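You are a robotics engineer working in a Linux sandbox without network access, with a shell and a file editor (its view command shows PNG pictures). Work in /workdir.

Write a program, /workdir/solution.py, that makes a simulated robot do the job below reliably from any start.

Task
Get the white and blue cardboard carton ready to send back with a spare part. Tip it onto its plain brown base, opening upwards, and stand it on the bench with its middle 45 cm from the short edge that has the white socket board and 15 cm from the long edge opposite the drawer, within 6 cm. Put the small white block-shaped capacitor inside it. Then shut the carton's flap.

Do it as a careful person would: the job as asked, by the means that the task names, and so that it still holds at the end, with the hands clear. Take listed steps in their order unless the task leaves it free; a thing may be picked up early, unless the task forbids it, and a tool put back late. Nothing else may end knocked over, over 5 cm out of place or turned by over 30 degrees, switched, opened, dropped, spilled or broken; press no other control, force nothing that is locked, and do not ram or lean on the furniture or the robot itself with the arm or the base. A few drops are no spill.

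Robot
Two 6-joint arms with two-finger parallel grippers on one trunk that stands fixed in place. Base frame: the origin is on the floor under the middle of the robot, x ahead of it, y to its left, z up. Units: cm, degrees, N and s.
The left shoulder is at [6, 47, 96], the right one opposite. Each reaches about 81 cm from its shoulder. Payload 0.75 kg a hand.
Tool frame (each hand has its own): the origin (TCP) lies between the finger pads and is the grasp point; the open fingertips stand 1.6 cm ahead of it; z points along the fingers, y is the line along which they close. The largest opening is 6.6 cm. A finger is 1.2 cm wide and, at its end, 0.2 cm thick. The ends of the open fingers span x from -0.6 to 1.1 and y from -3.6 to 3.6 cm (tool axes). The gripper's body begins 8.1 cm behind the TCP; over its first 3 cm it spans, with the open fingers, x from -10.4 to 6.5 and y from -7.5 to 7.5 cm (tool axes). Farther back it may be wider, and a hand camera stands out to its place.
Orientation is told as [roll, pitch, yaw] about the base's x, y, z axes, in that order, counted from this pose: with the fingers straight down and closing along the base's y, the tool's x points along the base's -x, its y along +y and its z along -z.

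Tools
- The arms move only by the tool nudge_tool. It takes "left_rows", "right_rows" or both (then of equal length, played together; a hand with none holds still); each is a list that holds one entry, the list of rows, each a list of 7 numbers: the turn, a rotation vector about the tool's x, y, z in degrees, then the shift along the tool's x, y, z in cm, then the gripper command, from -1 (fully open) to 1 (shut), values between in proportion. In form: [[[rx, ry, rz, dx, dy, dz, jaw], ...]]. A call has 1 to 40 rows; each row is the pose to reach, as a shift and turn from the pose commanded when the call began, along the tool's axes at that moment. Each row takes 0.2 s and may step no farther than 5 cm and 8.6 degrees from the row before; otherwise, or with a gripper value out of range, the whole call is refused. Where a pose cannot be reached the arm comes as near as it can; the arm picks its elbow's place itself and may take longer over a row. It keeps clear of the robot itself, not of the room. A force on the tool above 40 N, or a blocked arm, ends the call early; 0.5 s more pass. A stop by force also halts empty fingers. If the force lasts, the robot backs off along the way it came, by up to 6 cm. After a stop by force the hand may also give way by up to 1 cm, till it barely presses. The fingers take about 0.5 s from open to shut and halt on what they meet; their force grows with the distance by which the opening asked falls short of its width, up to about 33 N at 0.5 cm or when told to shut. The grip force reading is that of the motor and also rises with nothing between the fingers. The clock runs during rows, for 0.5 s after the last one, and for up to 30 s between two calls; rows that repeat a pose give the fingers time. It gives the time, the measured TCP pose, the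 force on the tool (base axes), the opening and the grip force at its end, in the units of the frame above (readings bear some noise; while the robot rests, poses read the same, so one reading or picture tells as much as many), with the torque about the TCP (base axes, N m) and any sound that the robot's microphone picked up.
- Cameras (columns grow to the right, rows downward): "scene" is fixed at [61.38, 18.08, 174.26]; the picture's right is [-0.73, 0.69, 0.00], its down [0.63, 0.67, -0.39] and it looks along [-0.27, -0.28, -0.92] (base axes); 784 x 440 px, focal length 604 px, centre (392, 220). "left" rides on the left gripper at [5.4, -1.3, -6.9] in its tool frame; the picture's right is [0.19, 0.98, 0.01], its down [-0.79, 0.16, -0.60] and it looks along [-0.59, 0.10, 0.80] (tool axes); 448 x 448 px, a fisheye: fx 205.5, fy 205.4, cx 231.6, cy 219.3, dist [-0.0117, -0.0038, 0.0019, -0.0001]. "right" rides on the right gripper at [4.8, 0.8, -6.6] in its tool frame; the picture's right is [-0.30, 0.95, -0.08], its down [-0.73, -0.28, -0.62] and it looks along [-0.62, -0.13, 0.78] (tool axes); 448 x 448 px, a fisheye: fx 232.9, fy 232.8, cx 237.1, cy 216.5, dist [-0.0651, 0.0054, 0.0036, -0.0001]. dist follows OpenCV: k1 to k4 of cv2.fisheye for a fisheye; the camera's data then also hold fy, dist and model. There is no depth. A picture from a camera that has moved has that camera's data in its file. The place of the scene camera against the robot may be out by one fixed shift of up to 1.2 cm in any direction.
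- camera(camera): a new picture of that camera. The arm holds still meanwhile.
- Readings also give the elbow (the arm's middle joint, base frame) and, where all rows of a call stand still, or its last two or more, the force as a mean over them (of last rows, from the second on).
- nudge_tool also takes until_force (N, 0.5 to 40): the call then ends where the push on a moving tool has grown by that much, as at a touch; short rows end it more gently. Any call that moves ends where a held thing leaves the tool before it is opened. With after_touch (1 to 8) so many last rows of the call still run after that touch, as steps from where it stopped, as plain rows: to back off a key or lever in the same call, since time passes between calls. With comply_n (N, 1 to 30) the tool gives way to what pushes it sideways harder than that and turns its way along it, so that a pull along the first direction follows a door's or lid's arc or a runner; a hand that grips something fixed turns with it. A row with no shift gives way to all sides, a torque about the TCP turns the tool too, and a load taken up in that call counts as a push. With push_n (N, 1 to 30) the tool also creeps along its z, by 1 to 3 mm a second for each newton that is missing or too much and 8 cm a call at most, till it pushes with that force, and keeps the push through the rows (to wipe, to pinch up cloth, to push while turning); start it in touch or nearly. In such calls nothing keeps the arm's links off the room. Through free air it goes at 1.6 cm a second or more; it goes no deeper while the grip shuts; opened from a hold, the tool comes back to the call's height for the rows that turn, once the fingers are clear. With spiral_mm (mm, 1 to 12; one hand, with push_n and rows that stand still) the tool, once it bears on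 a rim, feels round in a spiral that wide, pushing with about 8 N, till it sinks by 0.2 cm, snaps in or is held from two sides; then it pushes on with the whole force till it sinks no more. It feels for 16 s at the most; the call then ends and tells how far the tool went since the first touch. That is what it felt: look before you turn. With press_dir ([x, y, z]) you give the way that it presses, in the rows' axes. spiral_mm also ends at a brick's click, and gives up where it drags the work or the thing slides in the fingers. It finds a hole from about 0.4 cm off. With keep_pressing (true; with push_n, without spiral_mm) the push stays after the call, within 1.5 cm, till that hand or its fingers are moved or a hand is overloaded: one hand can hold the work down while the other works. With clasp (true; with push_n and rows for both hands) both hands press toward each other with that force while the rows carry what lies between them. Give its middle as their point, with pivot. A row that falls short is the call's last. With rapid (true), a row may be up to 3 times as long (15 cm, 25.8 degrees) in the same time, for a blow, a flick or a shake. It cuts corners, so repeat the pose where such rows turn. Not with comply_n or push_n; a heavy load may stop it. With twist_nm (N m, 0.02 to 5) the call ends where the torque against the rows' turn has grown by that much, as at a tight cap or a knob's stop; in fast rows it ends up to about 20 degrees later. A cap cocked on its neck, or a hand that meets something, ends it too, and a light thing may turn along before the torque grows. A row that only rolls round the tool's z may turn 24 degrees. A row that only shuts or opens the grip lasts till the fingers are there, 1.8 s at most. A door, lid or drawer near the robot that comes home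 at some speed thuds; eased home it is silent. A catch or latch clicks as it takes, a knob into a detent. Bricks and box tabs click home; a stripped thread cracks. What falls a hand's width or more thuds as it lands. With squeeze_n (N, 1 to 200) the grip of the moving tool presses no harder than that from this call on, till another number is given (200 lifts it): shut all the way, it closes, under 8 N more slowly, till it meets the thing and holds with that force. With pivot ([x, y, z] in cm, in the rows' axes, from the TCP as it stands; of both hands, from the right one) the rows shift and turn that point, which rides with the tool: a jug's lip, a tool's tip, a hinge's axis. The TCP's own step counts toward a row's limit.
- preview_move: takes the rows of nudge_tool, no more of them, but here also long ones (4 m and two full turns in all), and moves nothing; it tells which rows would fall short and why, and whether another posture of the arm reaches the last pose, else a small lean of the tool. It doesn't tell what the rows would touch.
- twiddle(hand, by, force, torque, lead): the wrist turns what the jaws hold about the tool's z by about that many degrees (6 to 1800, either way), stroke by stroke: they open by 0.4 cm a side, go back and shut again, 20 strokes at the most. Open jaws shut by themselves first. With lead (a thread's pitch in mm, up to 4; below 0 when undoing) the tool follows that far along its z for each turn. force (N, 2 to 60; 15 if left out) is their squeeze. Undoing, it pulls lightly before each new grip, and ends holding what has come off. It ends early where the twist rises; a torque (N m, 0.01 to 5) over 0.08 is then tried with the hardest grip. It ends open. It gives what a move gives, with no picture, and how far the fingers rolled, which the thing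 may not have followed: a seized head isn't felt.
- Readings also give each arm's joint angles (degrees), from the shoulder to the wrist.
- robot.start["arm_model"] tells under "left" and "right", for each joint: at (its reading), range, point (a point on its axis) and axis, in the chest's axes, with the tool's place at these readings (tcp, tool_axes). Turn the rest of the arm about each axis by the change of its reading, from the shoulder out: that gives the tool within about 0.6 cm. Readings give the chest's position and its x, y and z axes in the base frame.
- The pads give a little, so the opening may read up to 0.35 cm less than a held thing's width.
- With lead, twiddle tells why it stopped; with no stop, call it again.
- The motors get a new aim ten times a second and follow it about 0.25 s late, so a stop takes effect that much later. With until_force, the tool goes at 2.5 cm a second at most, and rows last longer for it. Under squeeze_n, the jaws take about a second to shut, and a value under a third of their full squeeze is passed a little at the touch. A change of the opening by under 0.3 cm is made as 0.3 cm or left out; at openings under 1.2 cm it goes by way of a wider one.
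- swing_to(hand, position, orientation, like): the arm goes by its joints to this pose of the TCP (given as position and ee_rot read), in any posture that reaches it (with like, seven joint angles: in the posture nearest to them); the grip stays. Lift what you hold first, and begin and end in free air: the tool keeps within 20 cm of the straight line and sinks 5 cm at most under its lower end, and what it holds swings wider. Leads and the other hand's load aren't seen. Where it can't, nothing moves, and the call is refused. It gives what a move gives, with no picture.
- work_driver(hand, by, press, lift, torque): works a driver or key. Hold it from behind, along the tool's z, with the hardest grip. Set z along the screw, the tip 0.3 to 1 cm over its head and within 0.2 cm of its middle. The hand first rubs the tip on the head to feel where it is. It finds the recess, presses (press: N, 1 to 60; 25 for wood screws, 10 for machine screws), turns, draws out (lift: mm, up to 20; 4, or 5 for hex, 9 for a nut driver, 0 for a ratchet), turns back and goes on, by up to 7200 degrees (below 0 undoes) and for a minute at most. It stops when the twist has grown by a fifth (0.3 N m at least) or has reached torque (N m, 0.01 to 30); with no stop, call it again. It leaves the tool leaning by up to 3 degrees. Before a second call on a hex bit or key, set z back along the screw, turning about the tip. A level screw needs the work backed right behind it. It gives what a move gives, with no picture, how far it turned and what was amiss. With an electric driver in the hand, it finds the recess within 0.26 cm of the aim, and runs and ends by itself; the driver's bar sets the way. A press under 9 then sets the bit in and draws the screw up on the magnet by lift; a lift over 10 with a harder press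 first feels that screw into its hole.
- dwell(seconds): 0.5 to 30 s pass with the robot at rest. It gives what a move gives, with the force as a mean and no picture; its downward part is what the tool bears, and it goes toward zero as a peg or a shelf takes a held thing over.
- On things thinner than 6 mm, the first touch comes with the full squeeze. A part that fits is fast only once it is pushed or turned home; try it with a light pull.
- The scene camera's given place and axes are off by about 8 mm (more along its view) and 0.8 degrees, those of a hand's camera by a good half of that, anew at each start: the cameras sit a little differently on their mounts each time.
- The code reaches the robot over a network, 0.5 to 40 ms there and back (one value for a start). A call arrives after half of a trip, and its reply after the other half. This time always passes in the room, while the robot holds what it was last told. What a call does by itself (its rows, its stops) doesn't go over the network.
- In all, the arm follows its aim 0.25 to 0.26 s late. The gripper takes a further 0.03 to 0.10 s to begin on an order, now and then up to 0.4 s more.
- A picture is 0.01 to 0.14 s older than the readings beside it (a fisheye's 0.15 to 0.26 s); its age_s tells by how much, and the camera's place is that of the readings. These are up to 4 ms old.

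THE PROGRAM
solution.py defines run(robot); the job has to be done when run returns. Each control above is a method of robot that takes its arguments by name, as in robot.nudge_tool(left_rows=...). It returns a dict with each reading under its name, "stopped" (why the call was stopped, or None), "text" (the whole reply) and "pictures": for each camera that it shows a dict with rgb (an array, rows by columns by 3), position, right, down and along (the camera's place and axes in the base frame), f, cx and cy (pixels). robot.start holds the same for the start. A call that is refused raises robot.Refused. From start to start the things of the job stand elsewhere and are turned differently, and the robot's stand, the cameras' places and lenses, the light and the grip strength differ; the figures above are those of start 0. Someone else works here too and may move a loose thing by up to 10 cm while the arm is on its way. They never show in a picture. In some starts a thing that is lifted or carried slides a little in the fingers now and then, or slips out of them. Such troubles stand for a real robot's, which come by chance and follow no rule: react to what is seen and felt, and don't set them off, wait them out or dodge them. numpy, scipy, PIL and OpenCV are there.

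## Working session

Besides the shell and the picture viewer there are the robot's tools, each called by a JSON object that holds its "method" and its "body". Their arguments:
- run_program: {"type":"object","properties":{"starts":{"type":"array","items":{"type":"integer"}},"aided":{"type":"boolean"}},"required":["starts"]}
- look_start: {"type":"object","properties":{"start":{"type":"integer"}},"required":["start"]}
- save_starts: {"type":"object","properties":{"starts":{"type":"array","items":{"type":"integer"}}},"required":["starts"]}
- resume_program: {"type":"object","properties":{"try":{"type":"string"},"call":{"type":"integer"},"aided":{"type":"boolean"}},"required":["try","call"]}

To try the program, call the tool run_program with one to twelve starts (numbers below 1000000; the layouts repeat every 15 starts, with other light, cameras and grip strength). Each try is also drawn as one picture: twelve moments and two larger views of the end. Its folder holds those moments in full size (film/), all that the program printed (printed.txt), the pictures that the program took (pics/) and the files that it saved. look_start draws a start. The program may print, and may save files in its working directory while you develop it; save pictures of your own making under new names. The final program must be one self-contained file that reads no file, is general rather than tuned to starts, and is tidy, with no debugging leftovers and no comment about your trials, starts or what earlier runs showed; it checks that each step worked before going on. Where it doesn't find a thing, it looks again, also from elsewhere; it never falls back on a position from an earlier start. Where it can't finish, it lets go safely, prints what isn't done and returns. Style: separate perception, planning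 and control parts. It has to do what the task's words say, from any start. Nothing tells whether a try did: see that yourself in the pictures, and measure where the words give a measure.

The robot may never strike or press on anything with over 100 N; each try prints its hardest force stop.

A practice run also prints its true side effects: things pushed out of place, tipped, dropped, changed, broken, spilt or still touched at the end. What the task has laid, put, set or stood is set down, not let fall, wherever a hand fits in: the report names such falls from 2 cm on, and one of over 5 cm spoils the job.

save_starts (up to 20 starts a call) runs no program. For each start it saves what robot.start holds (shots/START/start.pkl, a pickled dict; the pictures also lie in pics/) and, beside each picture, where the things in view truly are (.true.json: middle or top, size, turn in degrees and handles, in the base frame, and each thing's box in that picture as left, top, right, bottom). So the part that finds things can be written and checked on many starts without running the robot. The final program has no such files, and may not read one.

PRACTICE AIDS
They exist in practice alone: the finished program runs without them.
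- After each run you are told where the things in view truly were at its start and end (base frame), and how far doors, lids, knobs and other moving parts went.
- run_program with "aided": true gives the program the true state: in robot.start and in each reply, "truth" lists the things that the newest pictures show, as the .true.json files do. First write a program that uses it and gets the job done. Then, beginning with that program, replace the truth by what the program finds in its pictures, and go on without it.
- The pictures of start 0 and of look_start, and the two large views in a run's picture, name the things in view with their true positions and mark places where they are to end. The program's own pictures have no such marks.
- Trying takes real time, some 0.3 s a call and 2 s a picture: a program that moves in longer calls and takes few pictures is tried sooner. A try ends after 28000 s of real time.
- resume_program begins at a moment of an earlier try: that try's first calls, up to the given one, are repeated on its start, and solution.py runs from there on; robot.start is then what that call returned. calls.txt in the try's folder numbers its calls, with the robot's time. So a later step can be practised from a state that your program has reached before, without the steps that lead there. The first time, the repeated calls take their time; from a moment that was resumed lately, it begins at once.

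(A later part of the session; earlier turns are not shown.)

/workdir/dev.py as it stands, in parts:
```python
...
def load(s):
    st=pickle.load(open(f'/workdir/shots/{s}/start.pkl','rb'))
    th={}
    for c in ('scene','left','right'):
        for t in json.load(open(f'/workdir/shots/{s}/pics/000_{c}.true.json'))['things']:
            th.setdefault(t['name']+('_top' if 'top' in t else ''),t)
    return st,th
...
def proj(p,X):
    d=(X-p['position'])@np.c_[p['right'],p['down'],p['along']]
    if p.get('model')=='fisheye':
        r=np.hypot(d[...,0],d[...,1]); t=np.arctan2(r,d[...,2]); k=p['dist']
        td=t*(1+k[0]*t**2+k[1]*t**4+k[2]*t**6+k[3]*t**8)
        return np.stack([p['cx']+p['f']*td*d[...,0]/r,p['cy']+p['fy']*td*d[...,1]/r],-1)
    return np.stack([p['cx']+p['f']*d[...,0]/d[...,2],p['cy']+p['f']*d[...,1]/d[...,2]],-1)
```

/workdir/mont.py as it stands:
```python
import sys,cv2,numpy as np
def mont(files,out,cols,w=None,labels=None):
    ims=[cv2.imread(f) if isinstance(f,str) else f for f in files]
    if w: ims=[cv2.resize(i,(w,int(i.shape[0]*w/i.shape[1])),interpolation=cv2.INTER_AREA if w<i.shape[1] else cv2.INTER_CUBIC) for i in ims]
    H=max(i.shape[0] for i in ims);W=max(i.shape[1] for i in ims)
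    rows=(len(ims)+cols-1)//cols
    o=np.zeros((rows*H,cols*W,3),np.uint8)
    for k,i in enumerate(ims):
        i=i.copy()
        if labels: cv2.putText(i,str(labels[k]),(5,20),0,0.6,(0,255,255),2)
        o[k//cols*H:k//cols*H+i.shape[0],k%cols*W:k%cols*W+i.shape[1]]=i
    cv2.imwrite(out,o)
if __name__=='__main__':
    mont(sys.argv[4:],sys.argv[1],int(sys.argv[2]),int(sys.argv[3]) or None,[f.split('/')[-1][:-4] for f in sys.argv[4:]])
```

View /workdir/v/a.png

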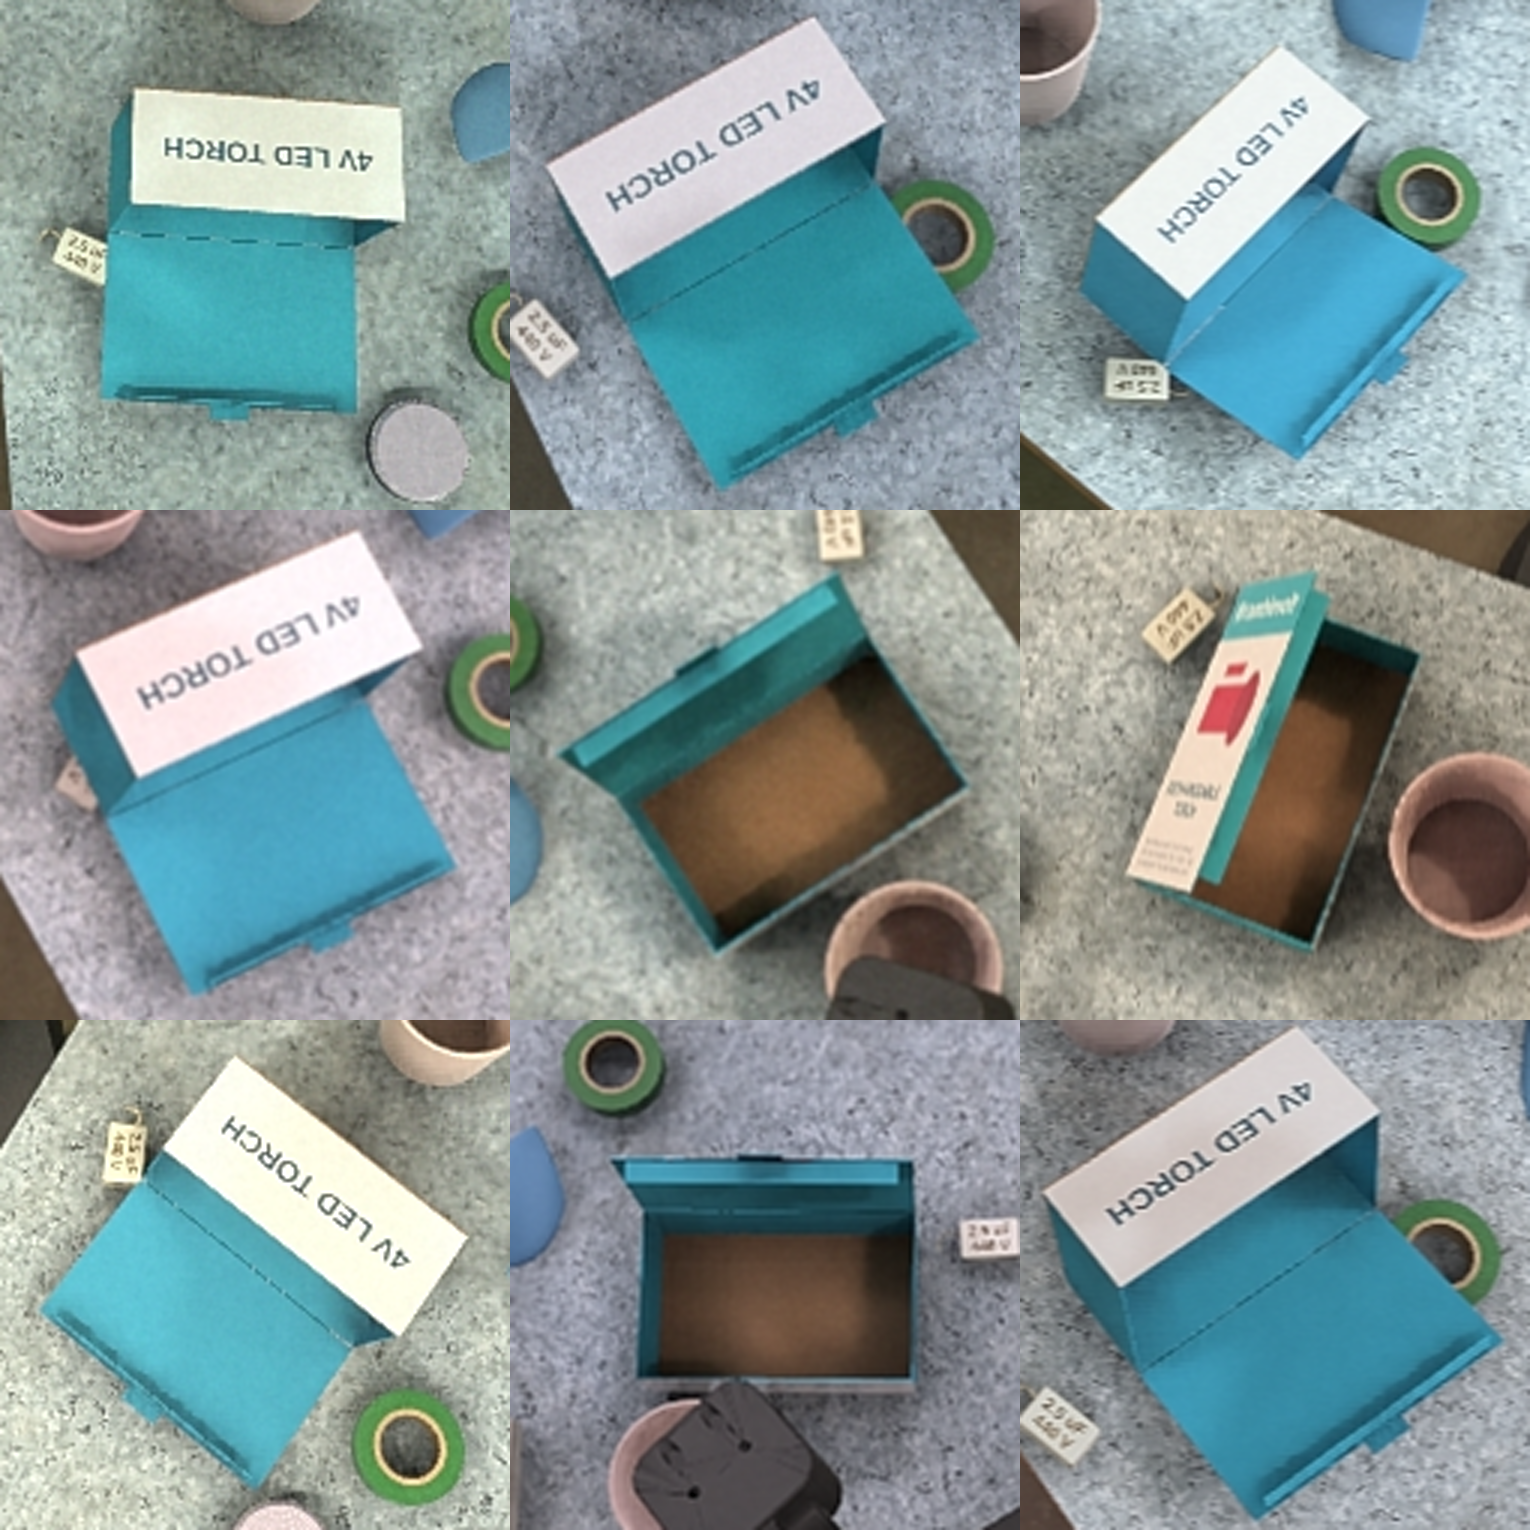

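```bash
cd /workdir; mkdir -p exp; cat > exp/base.py <<'E'
import pickle, numpy as np, time, os
from scipy.spatial.transform import Rotation as Rot
np.set_printoptions(precision=2,suppress=True,linewidth=200)
DOWN=np.diag([-1.,1,-1])
def unit(v): v=np.asarray(v,float); return v/np.linalg.norm(v)
def frame(z,y):
    z=unit(z); y=unit(np.asarray(y,float)-z*np.dot(y,z)); return np.c_[np.cross(y,z),y,z]
def things(l):
    return {t['name']+('_top' if 'top' in t else ''):t for t in l}
def true_carton(th):
    c=np.array(th['torch carton']['centre']); f=th['carton flap']
    ax=np.array(f['axis']); ax/=np.linalg.norm(ax)
    p=np.array(f['pivot'])-c; p-=ax*(p@ax); p/=np.linalg.norm(p)
    y=-ax; q=np.cross(y,p)
    pl=np.array([-5.0,0,3.5]);pl/=np.linalg.norm(pl); ql=np.cross([0,1,0],pl)
    R=np.c_[p,y,q]@np.c_[pl,[0,1,0],ql].T
    return c,R,f['now']
class A:
    def __init__(s,robot,side):
        s.r=robot;s.side=side;s.last=robot.start;s.jaw=-1;s.log=[]
        s.th=things(robot.start.get('truth',[]))
    def pose(s):
        return np.array(s.last[s.side+'_position']),Rot.from_euler('xyz',s.last[s.side+'_ee_rot'],degrees=True).as_matrix()@DOWN
    def show(s,tag,p=None,R=None):
        l=s.last;k=s.side;p0,R0=s.pose()
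        e='' if p is None else f'err {p0-p} {np.degrees(Rot.from_matrix(R0@R.T).as_rotvec())}'
        print(tag,l['time_s'],p0,e,'F',l[k+'_force'],'w',l[k+'_width'],l[k+'_grip_force'],'q',l[k+'_joint angles'],l['stopped'],[x for x in l['text'].split('\n') if not x.startswith(('left_','right_','chest','time_s','truth'))])
    def move(s,p,R=None,jaw=None,step=3,turn=6,tag='mv',**kw):
        p0,R0=s.pose();p=np.array(p,float)
        if R is None:R=R0
        if jaw is not None:s.jaw=jaw
        d=R0.T@(p-p0);rv=np.degrees(Rot.from_matrix(R0.T@R).as_rotvec())
        n=min(40,max(1,int(np.ceil(max(np.linalg.norm(d)/step,np.linalg.norm(rv)/turn)))))
        rows=[[*map(float,rv*(i+1)/n),*map(float,d*(i+1)/n),s.jaw] for i in range(n)]
        s.last=s.r.nudge_tool(**{s.side+'_rows':[rows]},**kw);s.show(tag,p,R)
    def grip(s,j,n=2,**kw):
        s.jaw=j;s.last=s.r.nudge_tool(**{s.side+'_rows':[[[0,0,0,0,0,0,j]]*n]},**kw);s.show('grip')
    def pic(s,cam=None):
        r=s.r.camera(camera=cam or s.side)
        s.log.append((r,s.last));pickle.dump(s.log,open('log.pkl','wb'))
        if 'truth' in r:
            s.th.update(things(r['truth']));c,R,f=true_carton(s.th)
            print('  pic',len(s.log)-1,cam,'carton',c,Rot.from_matrix(R).as_euler('xyz',degrees=True),'flap',f,'cap',s.th.get('fan capacitor',{}).get('centre'))
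        return r
E
cat exp/base.py - > solution.py <<'E'
def run(robot):
    print(os.getcwd(),os.listdir('.'),os.path.exists('/workdir/dev.py'),os.cpu_count())
    a=A(robot,'right')
    c,C,f=true_carton(a.th); print(c,C,f)
    r=a.pic(); print(r.keys(),r['text'][:300])
    print(robot.preview_move(right_rows=[[[0,0,0,0,0,0,-1],[0,0,0,-50,0,0,-1]]]))
    # near end wall is local +y
    g=c+C@[2,7.9,1.8]
    z=C@[-np.sin(.6),0,-np.cos(.6)]
    R=frame(z,C[:,1])
    if R[2,0]>0: R=frame(z,-C[:,1])
    a.move(g-z*25,R);a.pic();a.pic('scene')
    a.move(g-z*15,R);a.pic()
    a.move(g-z*8,R);a.move(g-z*8,R);a.pic();a.pic('scene')
    a.move(g,R,step=1);a.pic();a.pic('scene')
    a.grip(1,squeeze_n=10);print(a.last['text']);a.pic()
    a.move(g+[0,0,4],R,step=1);a.pic();a.pic('scene')
    g2=g-C[:,0]*25+C[:,1]*2
    a.move(g2+[0,0,4],R,step=2);a.pic();a.pic('scene')
    a.move(g2+[0,0,-1],R,step=.5,until_force=4);a.pic()
    a.grip(-.3);a.pic()
    a.move(g2-z*12,R);a.pic();a.pic('scene')
E
```

```text
(no output)
```

{"method": "run_program", "body": {"starts": [4], "aided": true}}

```text
start 4: the program ran to its end; ended at 20 s after 29 calls; force stops 0; side effects: none; picture: runs/005_start4/film.png
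truly, at the start (base frame, cm): torch carton middle [41.4, 4.7, 78.7], turned 91.0 degrees; bench back strip top [40.0, -44.0, 75.2], turned 91.0 degrees; fan capacitor middle [31.8, -1.5, 76.1], turned 108.0 degrees; torch carton top [41.4, 4.7, 75.4], turned 91.0 degrees; carton flap middle [41.5, -0.7, 87.6], turned to 94.1 degrees (shut 0.0, open 150.0); plastic cup middle [45.1, 14.4, 79.8], turned 89.0 degrees
truly, at the end (base frame, cm): torch carton middle [41.4, 4.7, 78.7], turned 91.0 degrees; bench back strip top [40.0, -44.0, 75.2], turned 91.0 degrees; fan capacitor middle [31.8, -1.5, 76.1], turned 108.0 degrees; torch carton top [41.4, 4.7, 75.4], turned 91.0 degrees; carton flap middle [41.5, -0.7, 87.6], turned to 94.1 degrees (shut 0.0, open 150.0); insulating tape middle [50.9, -11.4, 76.2], turned 73.0 degrees; spirit pad tin middle [56.2, -23.6, 76.2], turned 67.0 degrees; plastic cup middle [45.1, 14.4, 79.8], turned 89.0 degrees; tape roll middle [66.3, -22.1, 77.5], turned 134.0 degrees; glass fuse middle [59.9, -35.5, 75.5], turned -143.0 degrees; fan rotor middle [67.3, -0.7, 76.9], turned -172.0 degrees; glass fuse middle [57.1, -41.5, 75.5], turned -163.0 degrees
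truly, parts that move: carton flap turns from 0 (shut) to 150 (open) degrees: 94.1 at the start, 94.1 to 94.1 on the way, 94.1 at the end
-0.05]
right_width: 0.0
right_grip_force: 21.2
right_joint angles: [66.0, 47.6, 0.0, 14.8, -12.7, 124.1, 88.8]
right_elbow: [16.61, -23.09, 111.81]
right joints allow a turn about the tool's z of: [80.0, -260.0]
the right wrist leant on something, up to 10 N
chest position: [0.02, -0.01, 95.99]
chest axes: [[1.0, 0.0, 0.0], [0.0, 1.0, 0.0], [0.0, 0.0, 1.0]]
  pic 8 None carton [41.4  4.7 78.7] [ 0.   -0.01 91.15] flap 94.1 cap [31.8, -1.5, 76.1]
mv 10.4 [ 29.76  -2.5  106.22] err [-3.7  -9.04 21.72] [17.62 17.7  56.83] F [4.1, 5.3, 4.9] w 0.0 21.2 q [66.0, 47.6, 0.0, 14.8, -12.7, 124.1, 88.8] None ['right hand out of reach, approached as far as the arm can: row 1 (row 1: the arm would meet the other arm; short by 1.1 cm and 3.0 degrees)', "right joints allow a turn about the tool's z of: [80.0, -260.0]", 'the right wrist leant on something, up to 8 N']
  pic 9 None carton [41.4  4.7 78.7] [ 0.   -0.01 91.15] flap 94.1 cap [31.8, -1.5, 76.1]
  pic 10 scene carton [41.4  4.7 78.7] [ 0.   -0.01 91.15] flap 94.1 cap [31.8, -1.5, 76.1]
mv 13.8 [ 31.39 -17.82  85.07] err [-0.57  0.67  0.57] [0.67 0.1  0.6 ] F [0.9, 2.2, 5.5] w 0.0 21.5 q [58.1, 34.4, 0.0, 87.2, -17.9, 87.5, 151.6] None ["right joints allow a turn about the tool's z of: [20.0, -320.0]", 'the right wrist leant on something, up to 8 N']
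  pic 11 None carton [41.4  4.7 78.7] [ 0.   -0.01 91.15] flap 94.1 cap [31.8, -1.5, 76.1]
  pic 12 scene carton [41.4  4.7 78.7] [ 0.   -0.01 91.15] flap 94.1 cap [31.8, -1.5, 76.1]
mv 16.8 [ 32.05 -18.53  79.57] err [ 0.09 -0.04  0.07] [ 0.58 -0.32 -0.22] F [1.4, 2.5, 4.9] w 0.0 21.4 q [56.9, 40.2, 0.0, 88.9, -18.6, 80.3, 154.1] None ["right joints allow a turn about the tool's z of: [20.0, -330.0]"]
  pic 13 None carton [41.4  4.7 78.7] [ 0.   -0.01 91.15] flap 94.1 cap [31.8, -1.5, 76.1]
grip 18.8 [ 32.04 -18.53  79.56]  F [-2.9, -2.4, -1.1] w 4.31 0.0 q [56.9, 40.2, 0.0, 88.9, -18.6, 80.3, 154.0] None ["right joints allow a turn about the tool's z of: [20.0, -320.0]"]
  pic 14 None carton [41.4  4.7 78.7] [ 0.   -0.01 91.15] flap 94.1 cap [31.8, -1.5, 76.1]
mv 20.3 [ 31.93 -12.24  89.79] err [ 0.1  -0.52 -0.61] [-1.03 -0.02 -0.25] F [-9.2, -18.1, -0.3] w 4.31 0.0 q [60.9, 41.2, 0.0, 65.4, -17.4, 104.3, 150.4] None ["right joints allow a turn about the tool's z of: [20.0, -320.0]"]
  pic 15 None carton [41.4  4.7 78.7] [ 0.   -0.01 91.15] flap 94.1 cap [31.8, -1.5, 76.1]
  pic 16 scene carton [41.4  4.7 78.7] [ 0.   -0.01 91.15] flap 94.1 cap [31.8, -1.5, 76.1]
```

```bash
cd /workdir; ls runs/005_start4 runs/005_start4/*/ | head -70; head -c 5000 runs/005_start4/printed.txt; head -5 runs/005_start4/calls.txt | cut -c1-300
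```

```text
runs/005_start4:
calls.txt
film
film.png
log.pkl
pics
printed.txt
solution.py

runs/005_start4/film/:
00_0s.png
01_1s.png
02_3s.png
03_3s.png
04_5s.png
05_10s.png
06_10s.png
07_14s.png
08_20s.png
09_20s.png
10_20s.png
11_20s.png

runs/005_start4/pics/:
000_left.json
000_left.png
000_right.json
000_right.png
000_scene.json
000_scene.png
001_right.json
001_right.png
004_right.json
004_right.png
005_scene.json
005_scene.png
007_right.json
007_right.png
010_right.json
010_right.png
011_scene.json
011_scene.png
013_right.json
013_right.png
014_scene.json
014_scene.png
016_right.json
016_right.png
019_right.json
019_right.png
020_scene.json
020_scene.png
022_right.json
022_right.png
023_scene.json
023_scene.png
025_right.json
025_right.png
027_right.json
027_right.png
030_right.json
030_right.png
031_scene.json
031_scene.png
/workdir/runs/005_start4 ['.link', 'solution.py', 'printed.txt', 'pics'] True 2
[41.4  4.7 78.7] [[-0.02 -1.    0.  ]
 [ 1.   -0.02 -0.  ]
 [ 0.    0.    1.  ]] 94.1
  pic 0 None carton [41.4  4.7 78.7] [ 0.   -0.01 91.15] flap 94.1 cap [31.8, -1.5, 76.1]
dict_keys(['stopped', 'text', 'taken', 'truth', 'pictures']) taken
{'stopped': None, 'text': 'right hand would fall short: row 2 (row 2: joint 5 at its end (1 is at the shoulder); short by 46.1 cm and 0.0 degrees; no clear posture reaches the last pose from here)', 'right hand would fall short': 'row 2 (row 2: joint 5 at its end (1 is at the shoulder); short by 46.1 cm and 0.0 degrees; no clear posture reaches the last pose from here)', 'truth': [{'name': 'torch carton', 'centre': [41.4, 4.7, 78.7], 'size': [10.0, 16.0, 6.9], 'yaw': 91.0, 'tilt': 0, 'foot_top_z': [75.2, 82.1]}, {'name': 'bench back strip', 'top': [40.0, -44.0, 75.2], 'size': [120.0, 23.0], 'yaw': 91.0}, {'name': 'fan capacitor',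 'centre': [31.8, -1.5, 76.1], 'size': [5.3, 2.4, 1.8], 'yaw': 108.0, 'tilt': 0, 'foot_top_z': [75.2, 77.0]}, {'name': 'torch carton', 'top': [41.4, 4.7, 75.4], 'size': [9.2, 15.2], 'yaw': 91.0}, {'name': 'carton flap', 'centre': [41.5, -0.7, 87.6], 'handles': [[41.5, -1.1, 92.7]], 'moves': 'turns', 'axis': [1.0, 0.02, 0.0], 'pivot': [41.5, -0.3, 82.2], 'now': 94.1, 'shut_open': [0.0, 150.0]}, {'name': 'plastic cup', 'centre': [45.1, 14.4, 79.8], 'size': [9.0, 9.0, 9.0], 'yaw': 89.0, 'tilt': 0, 'foot_top_z': [75.2, 84.3]}], 'pictures': {}}
mv 1.0 [ 27.99  -6.24 114.15] err [ -5.19 -26.89  13.02] [23.87 24.6  77.  ] F [-7.3, -16.2, -10.8] w 6.6 0.1 q [63.2, 35.5, 0.0, 19.8, -4.3, 126.4, 69.5] None ['right hand out of reach, approached as far as the arm can: row 2 (row 2: joint 5 at its end (1 is at the shoulder); short by 0.7 cm and 2.0 degrees)', "right joints allow a turn about the tool's z of: [100.0, -240.0]"]
  pic 1 None carton [41.4  4.7 78.7] [ 0.   -0.01 91.15] flap 94.1 cap [31.8, -1.5, 76.1]
  pic 2 scene carton [41.4  4.7 78.7] [ 0.   -0.01 91.15] flap 94.1 cap [31.8, -1.5, 76.1]
mv 1.8 [ 28.17  -5.66 113.34] err [ -5.12 -20.67  20.46] [23.41 23.31 74.55] F [-5.5, -12.7, -7.6] w 6.6 0.0 q [63.7, 35.7, 0.0, 21.2, -5.3, 124.7, 72.1] None ['right hand out of reach, approached as far as the arm can: row 1 (row 1: joint 5 at its end (1 is at the shoulder); short by 1.1 cm and 3.0 degrees)', "right joints allow a turn about the tool's z of: [100.0, -240.0]"]
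  pic 3 None carton [41.4  4.7 78.7] [ 0.   -0.01 91.15] flap 94.1 cap [31.8, -1.5, 76.1]
mv 2.7 [ 28.92  -3.82 110.03] err [ -4.45 -14.88  22.93] [20.5  20.02 65.39] F [0.7, 0.1, 4.4] w 6.6 0.0 q [65.2, 41.7, 0.0, 17.5, -9.5, 124.3, 80.9] None ['right hand out of reach, approached as far as the arm can: row 2 (row 2: joint 5 at its end (1 is at the shoulder); short by 0.6 cm and 1.0 degrees)', "right joints allow a turn about the tool's z of: [90.0, -250.0]"]
mv 3.4 [ 29.05  -3.29 108.76] err [ -4.32 -14.35  21.66] [19.55 19.67 62.65] F [-3.3, -8.9, -2.4] w 6.6 0.0 q [65.6, 44.9, 0.0, 14.3, -10.6, 125.6, 83.1] None ['right hand out of reach, approached as far as the arm can: row 1 (row 1: joint 5 at its end (1 is at the shoulder); short by 1.1 cm and 3.0 degrees)', "right joints allow a turn about the tool's z of: [90.0, -250.0]"]
  pic 4 None carton [41.4  4.7 78.7] [ 0.   -0.01 91.15] flap 94.1 cap [31.8, -1.5, 76.1]
  pic 5 scene carton [41.4  4.7 78.7] [ 0.   -0.01 91.15] flap 94.1 cap [31.8, -1.5, 76.1]
mv 4.6 [ 29.46  -2.52 106.85] err [-4.   -9.06 26.35] [18.24 17.51 57.46] F [-3.3, -9.6, -0.3] w 6.6 0.0 q [66.2, 46.9, 0.0, 14.8, -12.2, 124.2, 88.6] None ['right hand out of reach, approached as far as the arm can: row 3 (row 3: the arm would meet the other arm; short by 0.4 cm and 1.0 degrees)', "right joints allow a turn about the tool's z of: [80.0, -260.0]", 'the right wrist leant on something, up to 4 N']
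  pic 6 None carton [41.4  4.7 78.7] [ 0.   -0.01 91.15] flap 94.1 cap [31.8, -1.5, 76.1]
  pic 7 scene carton [41.4  4.7 78.7] [ 0.   -0.01 91.15] flap 94.1 cap [31.8, -1.5, 76.1]
grip 9.6 [ 29.76  -2.5  106.22]  F [4.3, 4.4, 5.4] w 0.0 21.2 q [66.0, 47.6, 0.0, 14.8, -12.7, 124.1, 88.8] None ["right joints allow a turn about the tool's z of: [80.0, -260.0]", 'the right wrist leant on something, up to 10 N']
time_s: 9.6
left_position: [26.91, 11.82, 115.22]
left_ee_rot: [1.3, 0.4, 0.4]
left_force: [-2.8, 9.9, -5.8]
left_mean force: [-2.19, 9.21, -4.92]
left_moment: [-0.7, -0.16, -0.08]
left_width: 6.6
left_grip_force: 0.1
left_joint angles: [59.4, 15.7, 0.0, 50.9, -0.3, 114.7, 59.6]
left_elbow: [13.1, 35.11, 123.3]
right_position: [29.76, -2.5, 106.22]
right_ee_rot: [-6.2, -11.1, -28.7]
right_force: [4.3, 4.4, 5.4]
right_mean force: [1.06, -1.86, 1.67]
right_moment: [-0.36, 0.19, -0.05]
right_width: 0.0
right_grip_force: 21.2
right_joint angles: [66.0, 47.6, 0.0, 14.8, -12.7, 124.1, 88.8]
right_elbow: [16.61, -23.09, 111.81]
right joints allow a turn about the tool's z of: [80.0, -260.0]
the ri1 0.0 s camera
2 0.1 s preview_move
3 1.0 s nudge_tool
4 1.0 s camera
5 1.0 s camera
```

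View /workdir/runs/005_start4/film.png

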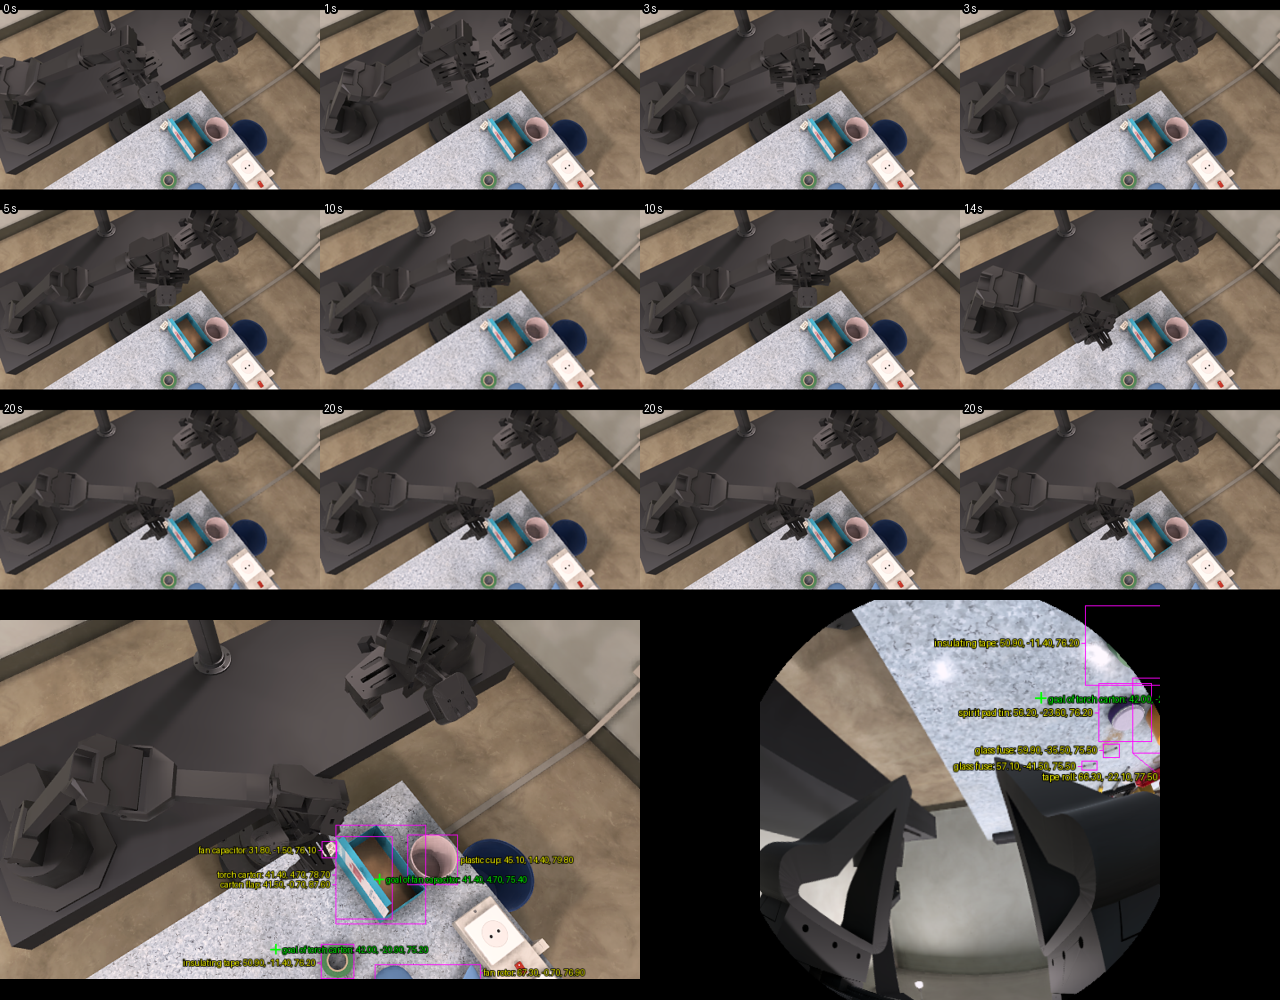

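```bash
cd /workdir; cat >> exp/base.py <<'E'
def Rz(a): a=np.radians(a);c,s=np.cos(a),np.sin(a);return np.array([[c,-s,0],[s,c,0],[0,0,1]])
def Ry(a): a=np.radians(a);c,s=np.cos(a),np.sin(a);return np.array([[c,0,s],[0,1,0],[-s,0,c]])
def Rx(a): a=np.radians(a);c,s=np.cos(a),np.sin(a);return np.array([[1,0,0],[0,c,-s],[0,s,c]])
def sh(side): return np.array([6,47 if side=='left' else -47,96.])
def fk(side,q):
    R=Rz(q[0])@Ry(q[1]);p=sh(side)+R@[6,0,30];R=R@Ry(q[2]);p=p+R@[0,0,30];R=R@Rz(q[3])@Ry(q[4])@Rz(q[5]);return p+R@[0,0,19.97],R
def ik(side,p,R):
    w=p-19.97*R[:,2]-sh(side);h=np.degrees(np.arctan2(w[1],w[0]));d=np.linalg.norm(w);L=np.hypot(6,30)
    b=np.arccos(np.clip((d*d-L*L-900)/(60*L),-1,1))
    a=np.arctan2(np.hypot(w[0],w[1]),w[2])-np.arctan2(30*np.sin(b),L+30*np.cos(b))
    q2=np.degrees(a)-11.31;q4=np.degrees(b)+11.31
    M=(Rz(h)@Ry(q2+q4)).T@R
    return np.array([h,q2,q4,*np.degrees([np.arctan2(M[1,2],M[0,2]),np.arccos(M[2,2]),np.arctan2(M[2,1],-M[2,0])])])
def joints(s):
    q=np.delete(s.last[s.side+'_joint angles'],2)
    return q*([-1,1,1,-1,1,-1] if s.side=='left' else 1)
A.joints=joints
def jmove(s,q1,tag='jm'):
    q0=s.joints();q1=np.array(q1,float);p0,R0=fk(s.side,q0)
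    n=2
    while 1:
        P=[fk(s.side,q0+(q1-q0)*i/n) for i in range(n+1)]
        if all(np.linalg.norm(a[0]-b[0])<4 and Rot.from_matrix(a[1].T@b[1]).magnitude()<.14 for a,b in zip(P,P[1:])):break
        n+=1
    P=P[1:]
    while P:
        rows=[[*map(float,np.degrees(Rot.from_matrix(R0.T@R).as_rotvec())),*map(float,R0.T@(p-p0)),s.jaw] for p,R in P[:40]]
        p0,R0=P[:40][-1];P=P[40:]
        s.last=s.r.nudge_tool(**{s.side+'_rows':[rows]});s.show(tag,p0,R0)
A.jmove=jmove
A.go=lambda s,p,R: s.jmove(ik(s.side,np.array(p,float),R))
PARK=[0,-20,90,0,108,0]
E
cat exp/base.py - > solution.py <<'E'
def run(robot):
    l=A(robot,'left');print(fk('left',l.joints()),l.pose());l.jmove(PARK)
    a=A(robot,'right');print(fk('right',a.joints()),a.pose())
    cam=robot.start['pictures']['scene'];c=cam['position']+cam['along']*48
    z=unit(np.cross(cam['along'],[1,0.2,0]));z*=np.sign(z[1])
    R=frame(z,np.cross(z,cam['along']))
    a.go(c+z*7,R);a.pic('scene');a.pic()
    a.grip(1);a.pic('scene');a.pic();a.grip(0);a.pic();a.grip(-1)
    a.go(c+z*7,R@Rz(90));a.pic('scene')
    c,C,f=true_carton(a.th)
    g=c+C@[2,7.9,1.8]
    z=C@[np.sin(.0),0,-np.cos(.0)]
    R=frame(z,C[:,1])
    print(ik('right',g,R),ik('right',g,R@Rz(180)))
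    if (R[:,0]@C[:,0])>0: R=R@Rz(180)
    z=C@[-np.sin(.3),0,-np.cos(.3)];R=frame(z,R[:,1])
    a.go(g+[0,0,25],frame([0,0,-1],R[:,1]));a.pic();a.pic('scene')
    a.move(g-z*12,R);a.pic()
    a.move(g-z*6,R);a.move(g-z*6,R);a.pic();a.pic('scene')
    a.move(g,R,step=1);a.pic();a.pic('scene')
    a.grip(1,squeeze_n=10);a.pic()
    a.move(g+[0,0,4],R,step=1);a.pic();a.pic('scene')
    g2=g-C[:,0]*25+C[:,1]*2
    a.move(g2+[0,0,4],R,step=2);a.pic();a.pic('scene')
    a.move(g2+[0,0,0],R,step=.5);a.pic()
    a.grip(-.3);a.pic()
    a.move(g2-z*12,R);a.pic();a.pic('scene')
E
```

```text
(no output)
```

{"method": "run_program", "body": {"starts": [4], "aided": true}}

```text
start 4: the program ran to its end; ended at 38 s after 39 calls; force stops 0; side effects: none; picture: runs/006_start4/film.png
truly, at the start (base frame, cm): torch carton middle [41.4, 4.7, 78.7], turned 91.0 degrees; bench back strip top [40.0, -44.0, 75.2], turned 91.0 degrees; fan capacitor middle [31.8, -1.5, 76.1], turned 108.0 degrees; torch carton top [41.4, 4.7, 75.4], turned 91.0 degrees; carton flap middle [41.5, -0.7, 87.6], turned to 94.1 degrees (shut 0.0, open 150.0); plastic cup middle [45.1, 14.4, 79.8], turned 89.0 degrees
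truly, at the end (base frame, cm): torch carton middle [41.4, 4.7, 78.7], turned 91.0 degrees; bench back strip top [40.0, -44.0, 75.2], turned 91.0 degrees; fan capacitor middle [31.8, -1.5, 76.1], turned 108.0 degrees; torch carton top [41.4, 4.7, 75.4], turned 91.0 degrees; carton flap middle [41.5, -0.7, 87.6], turned to 94.1 degrees (shut 0.0, open 150.0); insulating tape middle [50.9, -11.4, 76.2], turned 73.0 degrees; spirit pad tin middle [56.2, -23.6, 76.2], turned 67.0 degrees; plastic cup middle [45.1, 14.4, 79.8], turned 89.0 degrees; tape roll middle [66.3, -22.1, 77.5], turned 134.0 degrees; glass fuse middle [59.9, -35.5, 75.5], turned -143.0 degrees; glass fuse middle [57.1, -41.5, 75.5], turned -163.0 degrees; fan rotor middle [67.3, -0.7, 76.9], turned -172.0 degrees
truly, parts that move: carton flap turns from 0 (shut) to 150 (open) degrees: 94.1 at the start, 94.1 to 94.1 on the way, 94.1 at the end
ort by 1.0 cm and 1.0 degrees)', "right joints allow a turn about the tool's z of: [200.0, -140.0]"]
  pic 11 None carton [41.4  4.7 78.7] [ 0.   -0.01 91.15] flap 94.1 cap [31.8, -1.5, 76.1]
  pic 12 scene carton [41.4  4.7 78.7] [ 0.   -0.01 91.15] flap 94.1 cap [31.8, -1.5, 76.1]
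grip 29.2 [31.13  2.46 97.32]  F [-3.8, -8.2, 0.6] w 0.0 21.5 q [64.0, 56.7, 0.0, 14.4, -2.7, 112.5, -28.3] None ["right joints allow a turn about the tool's z of: [200.0, -140.0]"]
  pic 13 None carton [41.4  4.7 78.7] [ 0.   -0.01 91.15] flap 94.1 cap [31.8, -1.5, 76.1]
mv 30.0 [31.27  2.49 96.8 ] err [-2.19 -4.05 12.3 ] [12.4  -0.54  0.11] F [-3.5, -9.9, -0.2] w 0.0 20.8 q [64.0, 57.1, 0.0, 14.7, -3.1, 112.2, -28.3] None ['right hand out of reach, approached as far as the arm can: row 1 (row 1: the arm is stretched; short by 0.5 cm and 1.0 degrees)', "right joints allow a turn about the tool's z of: [200.0, -140.0]"]
  pic 14 None carton [41.4  4.7 78.7] [ 0.   -0.01 91.15] flap 94.1 cap [31.8, -1.5, 76.1]
  pic 15 scene carton [41.4  4.7 78.7] [ 0.   -0.01 91.15] flap 94.1 cap [31.8, -1.5, 76.1]
mv 33.3 [ 31.4  -18.56  83.58] err [-0.56 -0.07 -0.92] [-1.04  1.12  0.19] F [9.5, 14.2, -4.7] w 0.0 21.3 q [53.5, 26.8, 0.0, 99.1, -10.8, 69.8, -32.9] None ["right joints allow a turn about the tool's z of: [200.0, -140.0]"]
  pic 16 None carton [41.4  4.7 78.7] [ 0.   -0.01 91.15] flap 94.1 cap [31.8, -1.5, 76.1]
  pic 17 scene carton [41.4  4.7 78.7] [ 0.   -0.01 91.15] flap 94.1 cap [31.8, -1.5, 76.1]
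mv 35.3 [ 32.47 -18.08  81.7 ] err [0.51 0.41 1.2 ] [ 1.71 -1.22  0.12] F [1.6, 2.5, 6.1] w 0.0 20.9 q [52.9, 28.3, 0.0, 100.1, -11.8, 63.7, -31.9] None ["right joints allow a turn about the tool's z of: [200.0, -140.0]"]
  pic 18 None carton [41.4  4.7 78.7] [ 0.   -0.01 91.15] flap 94.1 cap [31.8, -1.5, 76.1]
grip 36.9 [ 32.44 -18.13  81.62]  F [0.7, 2.6, 0.3] w 4.28 0.1 q [52.9, 28.3, 0.0, 100.2, -11.8, 63.6, -31.8] None ["right joints allow a turn about the tool's z of: [200.0, -140.0]"]
  pic 19 None carton [41.4  4.7 78.7] [ 0.   -0.01 91.15] flap 94.1 cap [31.8, -1.5, 76.1]
mv 38.2 [ 32.1  -15.27  90.1 ] err [ 0.21 -0.32 -1.86] [-2.04  1.29 -0.58] F [1.7, 0.4, -8.3] w 4.28 0.1 q [55.4, 26.5, 0.0, 85.4, -10.0, 84.8, -33.0] None ["right joints allow a turn about the tool's z of: [200.0, -140.0]"]
  pic 20 None carton [41.4  4.7 78.7] [ 0.   -0.01 91.15] flap 94.1 cap [31.8, -1.5, 76.1]
  pic 21 scene carton [41.4  4.7 78.7] [ 0.   -0.01 91.15] flap 94.1 cap [31.8, -1.5, 76.1]
```

```bash
cd /workdir; head -22 runs/006_start4/printed.txt | cut -c1-230 | grep -v pic; cat > t3.py <<'E'
from dev import *
from scipy.spatial.transform import Rotation as Rot
from mont import mont
L=pickle.load(open('runs/006_start4/log.pkl','rb'))
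ims=[]
for k,ax in ((0,1),(2,1),(5,0)):
    r,l=L[k];p=r['pictures']['scene']
    t=np.array(l['right_position']);R=Rot.from_euler('xyz',l['right_ee_rot'],degrees=True).as_matrix()@np.diag([-1,1,-1])
    print(R.T@(p['position']-t))
    s=22
    A,Z=np.meshgrid(np.arange(-12,12,1/s),np.arange(-28,4,1/s))
    m=proj(p,t+A[...,None]*R[:,ax]+Z[...,None]*R[:,2]).astype(np.float32)
    im=cv2.remap((255*(p['rgb'][...,::-1]/255)**.6).astype(np.uint8),m[...,0],m[...,1],cv2.INTER_CUBIC)
    for a in range(-12,12,2):
        for z in range(-28,4,2):
            cv2.circle(im,((a+12)*s,(z+28)*s),2,(0,0,255) if a==0 or z%10==0 else (0,255,255),-1)
    ims.append(im)
for k in (1,3,4): ims.append(cv2.resize(L[k][0]['pictures']['right']['rgb'][...,::-1],(528,528)))
mont(ims,'v/a.png',3)
E
python3 t3.py
```

```text
(array([ 26.67,  11.42, 115.13]), array([[-1.  ,  0.  , -0.01],
       [ 0.  ,  1.  ,  0.01],
       [ 0.01,  0.01, -1.  ]])) (array([ 26.65,  11.48, 115.19]), array([[-1.  ,  0.  , -0.01],
       [ 0.  ,  1.  ,  0.01],
       [ 0.01,  0.01, -1.  ]]))
jm 2.9 [ 30.54  47.2  116.24] err [ 0.27  0.2  -0.31] [-1.1   0.5  -0.03] F [10.8, -0.9, 11.7] w 6.6 0.0 q [-1.3, -19.3, 0.0, 90.0, 1.2, 107.8, -1.1] None ["left joints allow a turn about the tool's z of: [170.0, -170.0]"]
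(array([ 27.58,  -9.11, 115.28]), array([[-1.  , -0.  , -0.01],
       [-0.  ,  1.  , -0.01],
       [ 0.01, -0.01, -1.  ]])) (array([ 27.58,  -9.15, 115.26]), array([[-1.  , -0.  , -0.01],
       [ 0.  ,  1.  , -0.01],
       [ 0.01, -0.01, -1.  ]]))
jm 8.5 [ 37.79  -1.33 129.62] err [ 0.89  0.48 -1.14] [-1.08  1.35  0.12] F [17.7, 13.6, 4.9] w 6.6 0.0 q [37.0, 17.0, 0.0, 70.4, 106.1, 64.3, -76.7] None ["right joints allow a turn about the tool's z of: [250.0, -90.0]"]
grip 9.9 [ 37.81  -1.36 129.64]  F [7.1, 5.4, -2.1] w 0.0 19.5 q [37.0, 17.0, 0.0, 70.6, 106.3, 64.2, -76.8] None ["right joints allow a turn about the tool's z of: [250.0, -90.0]"]
grip 11.5 [ 37.81  -1.36 129.65]  F [0.0, -0.7, 0.4] w 3.29 0.0 q [37.1, 17.0, 0.0, 70.6, 106.3, 64.2, -76.8] None ["right joints allow a turn about the tool's z of: [250.0, -90.0]"]
grip 12.6 [ 37.81  -1.36 129.66]  F [0.3, -1.5, 0.6] w 6.6 0.0 q [37.1, 17.0, 0.0, 70.6, 106.3, 64.2, -76.8] None ["right joints allow a turn about the tool's z of: [250.0, -90.0]"]
jm 15.7 [ 36.88  -2.07 130.68] err [-0.02 -0.26 -0.08] [ 0.25 -0.53 -0.45] F [15.7, 11.1, 3.7] w 6.6 0.0 q [37.1, 14.6, 0.0, 72.5, 107.1, 64.3, 10.9] None ["right joints allow a turn about the tool's z of: [160.0, -180.0]"]
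[-48.72357526   2.4770885   -7.54778419]
[-48.70300351   2.50987568  -7.44278663]
[-0.65894034 48.05055656 -6.55935299]
```

View /workdir/v/a.png

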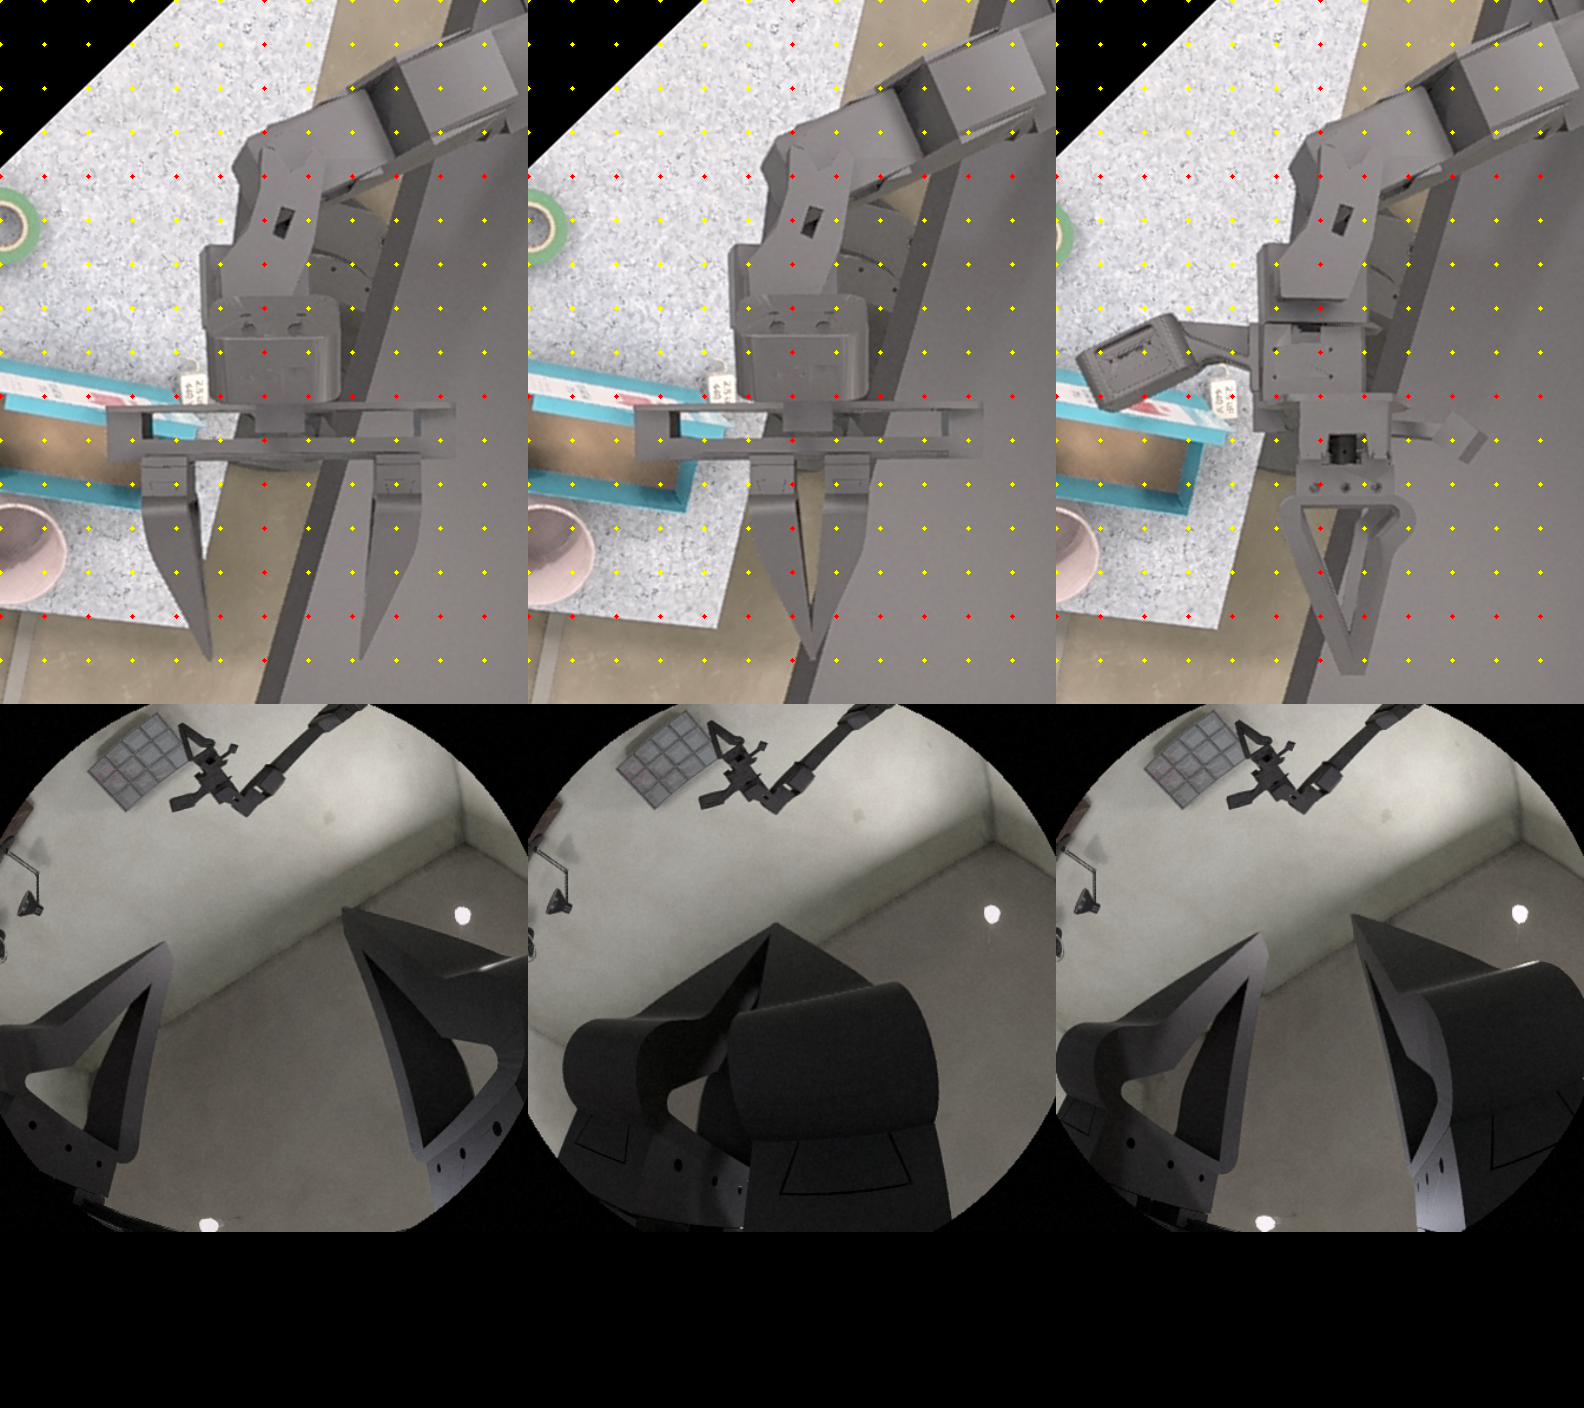

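```bash
cd /workdir; sed -i "s/'time_s','truth'))/'time_s','truth','right joints','left joints'))/" exp/base.py; cat exp/base.py - > solution.py <<'E'
def run(robot):
    a=A(robot,'right')
    c,C,f=true_carton(a.th)
    g=c+C@[1.5,7.9,1.5]
    z=C@[-np.sin(.2),0,-np.cos(.2)]
    R=frame(z,C[:,1])
    if (R[:,0]@C[:,0])>0: R=R@Rz(180)
    print(ik('right',g,R),ik('right',g,R@Rz(180)))
    a.go(g+[0,0,25],frame([0,0,-1],R[:,1]));a.pic()
    a.move(g-z*12,R);a.pic()
    a.move(g-z*6,R);a.move(g-z*6,R);a.pic()
    a.move(g,R,step=1);a.pic();a.pic('scene')
    a.grip(1);a.pic()
    a.move(g+[0,0,4],R,step=1);a.pic();a.pic('scene')
    g2=g-C[:,0]*25+C[:,1]*3
    a.move(g2+[0,0,4],R,step=2);a.pic();a.pic('scene')
    a.move(g2+[0,0,0],R,step=.5);a.pic()
    a.move(g2+[0,0,0],R,step=.5);a.pic()
    a.grip(-.3);a.pic()
    a.move(g2-z*18,R);a.pic();a.pic('scene')
    c,C,f=true_carton(a.th)
    a.grip(1)
    z=C@unit([0,-1,-1]);R=frame(z,C[:,0])
    if R[2,0]>0:R=R@Rz(180)
    def at(ang,r,off): 
        t=np.radians(ang);return c+C@(np.array([-5,2,3.5])+r*np.array([np.cos(t),0,np.sin(t)])+off*np.array([-np.sin(t),0,np.cos(t)]))
    a.move(at(f-25,16,0),R);a.move(at(f-25,9,0),R);a.pic()
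    for ang in (f,f+20,f+40): a.move(at(ang,9,-.5),R,step=1);a.pic()
    a.move(at(f+20,16,0),R,step=1);a.pic();robot.dwell(seconds=5);a.pic()
    c,C,f=true_carton(a.th)
    a.move(at(f+15,15,1),R);a.move(at(f+15,9,1),R);a.pic()
    for ang in np.arange(f-10,25,-20): a.move(at(ang,8.5,.8),R,step=1);a.pic()
    a.move(at(ang+30,9,.8),R,step=1);a.pic();robot.dwell(seconds=5);a.pic()
    for ang in (20,10,5,0,-5): a.move(at(ang,8.5,1.4),R,step=1);a.pic()
    a.move(at(0,8.5,10),R,step=1);a.pic();robot.dwell(seconds=5);a.pic();a.pic('scene')
E
```

```text
(no output)
```

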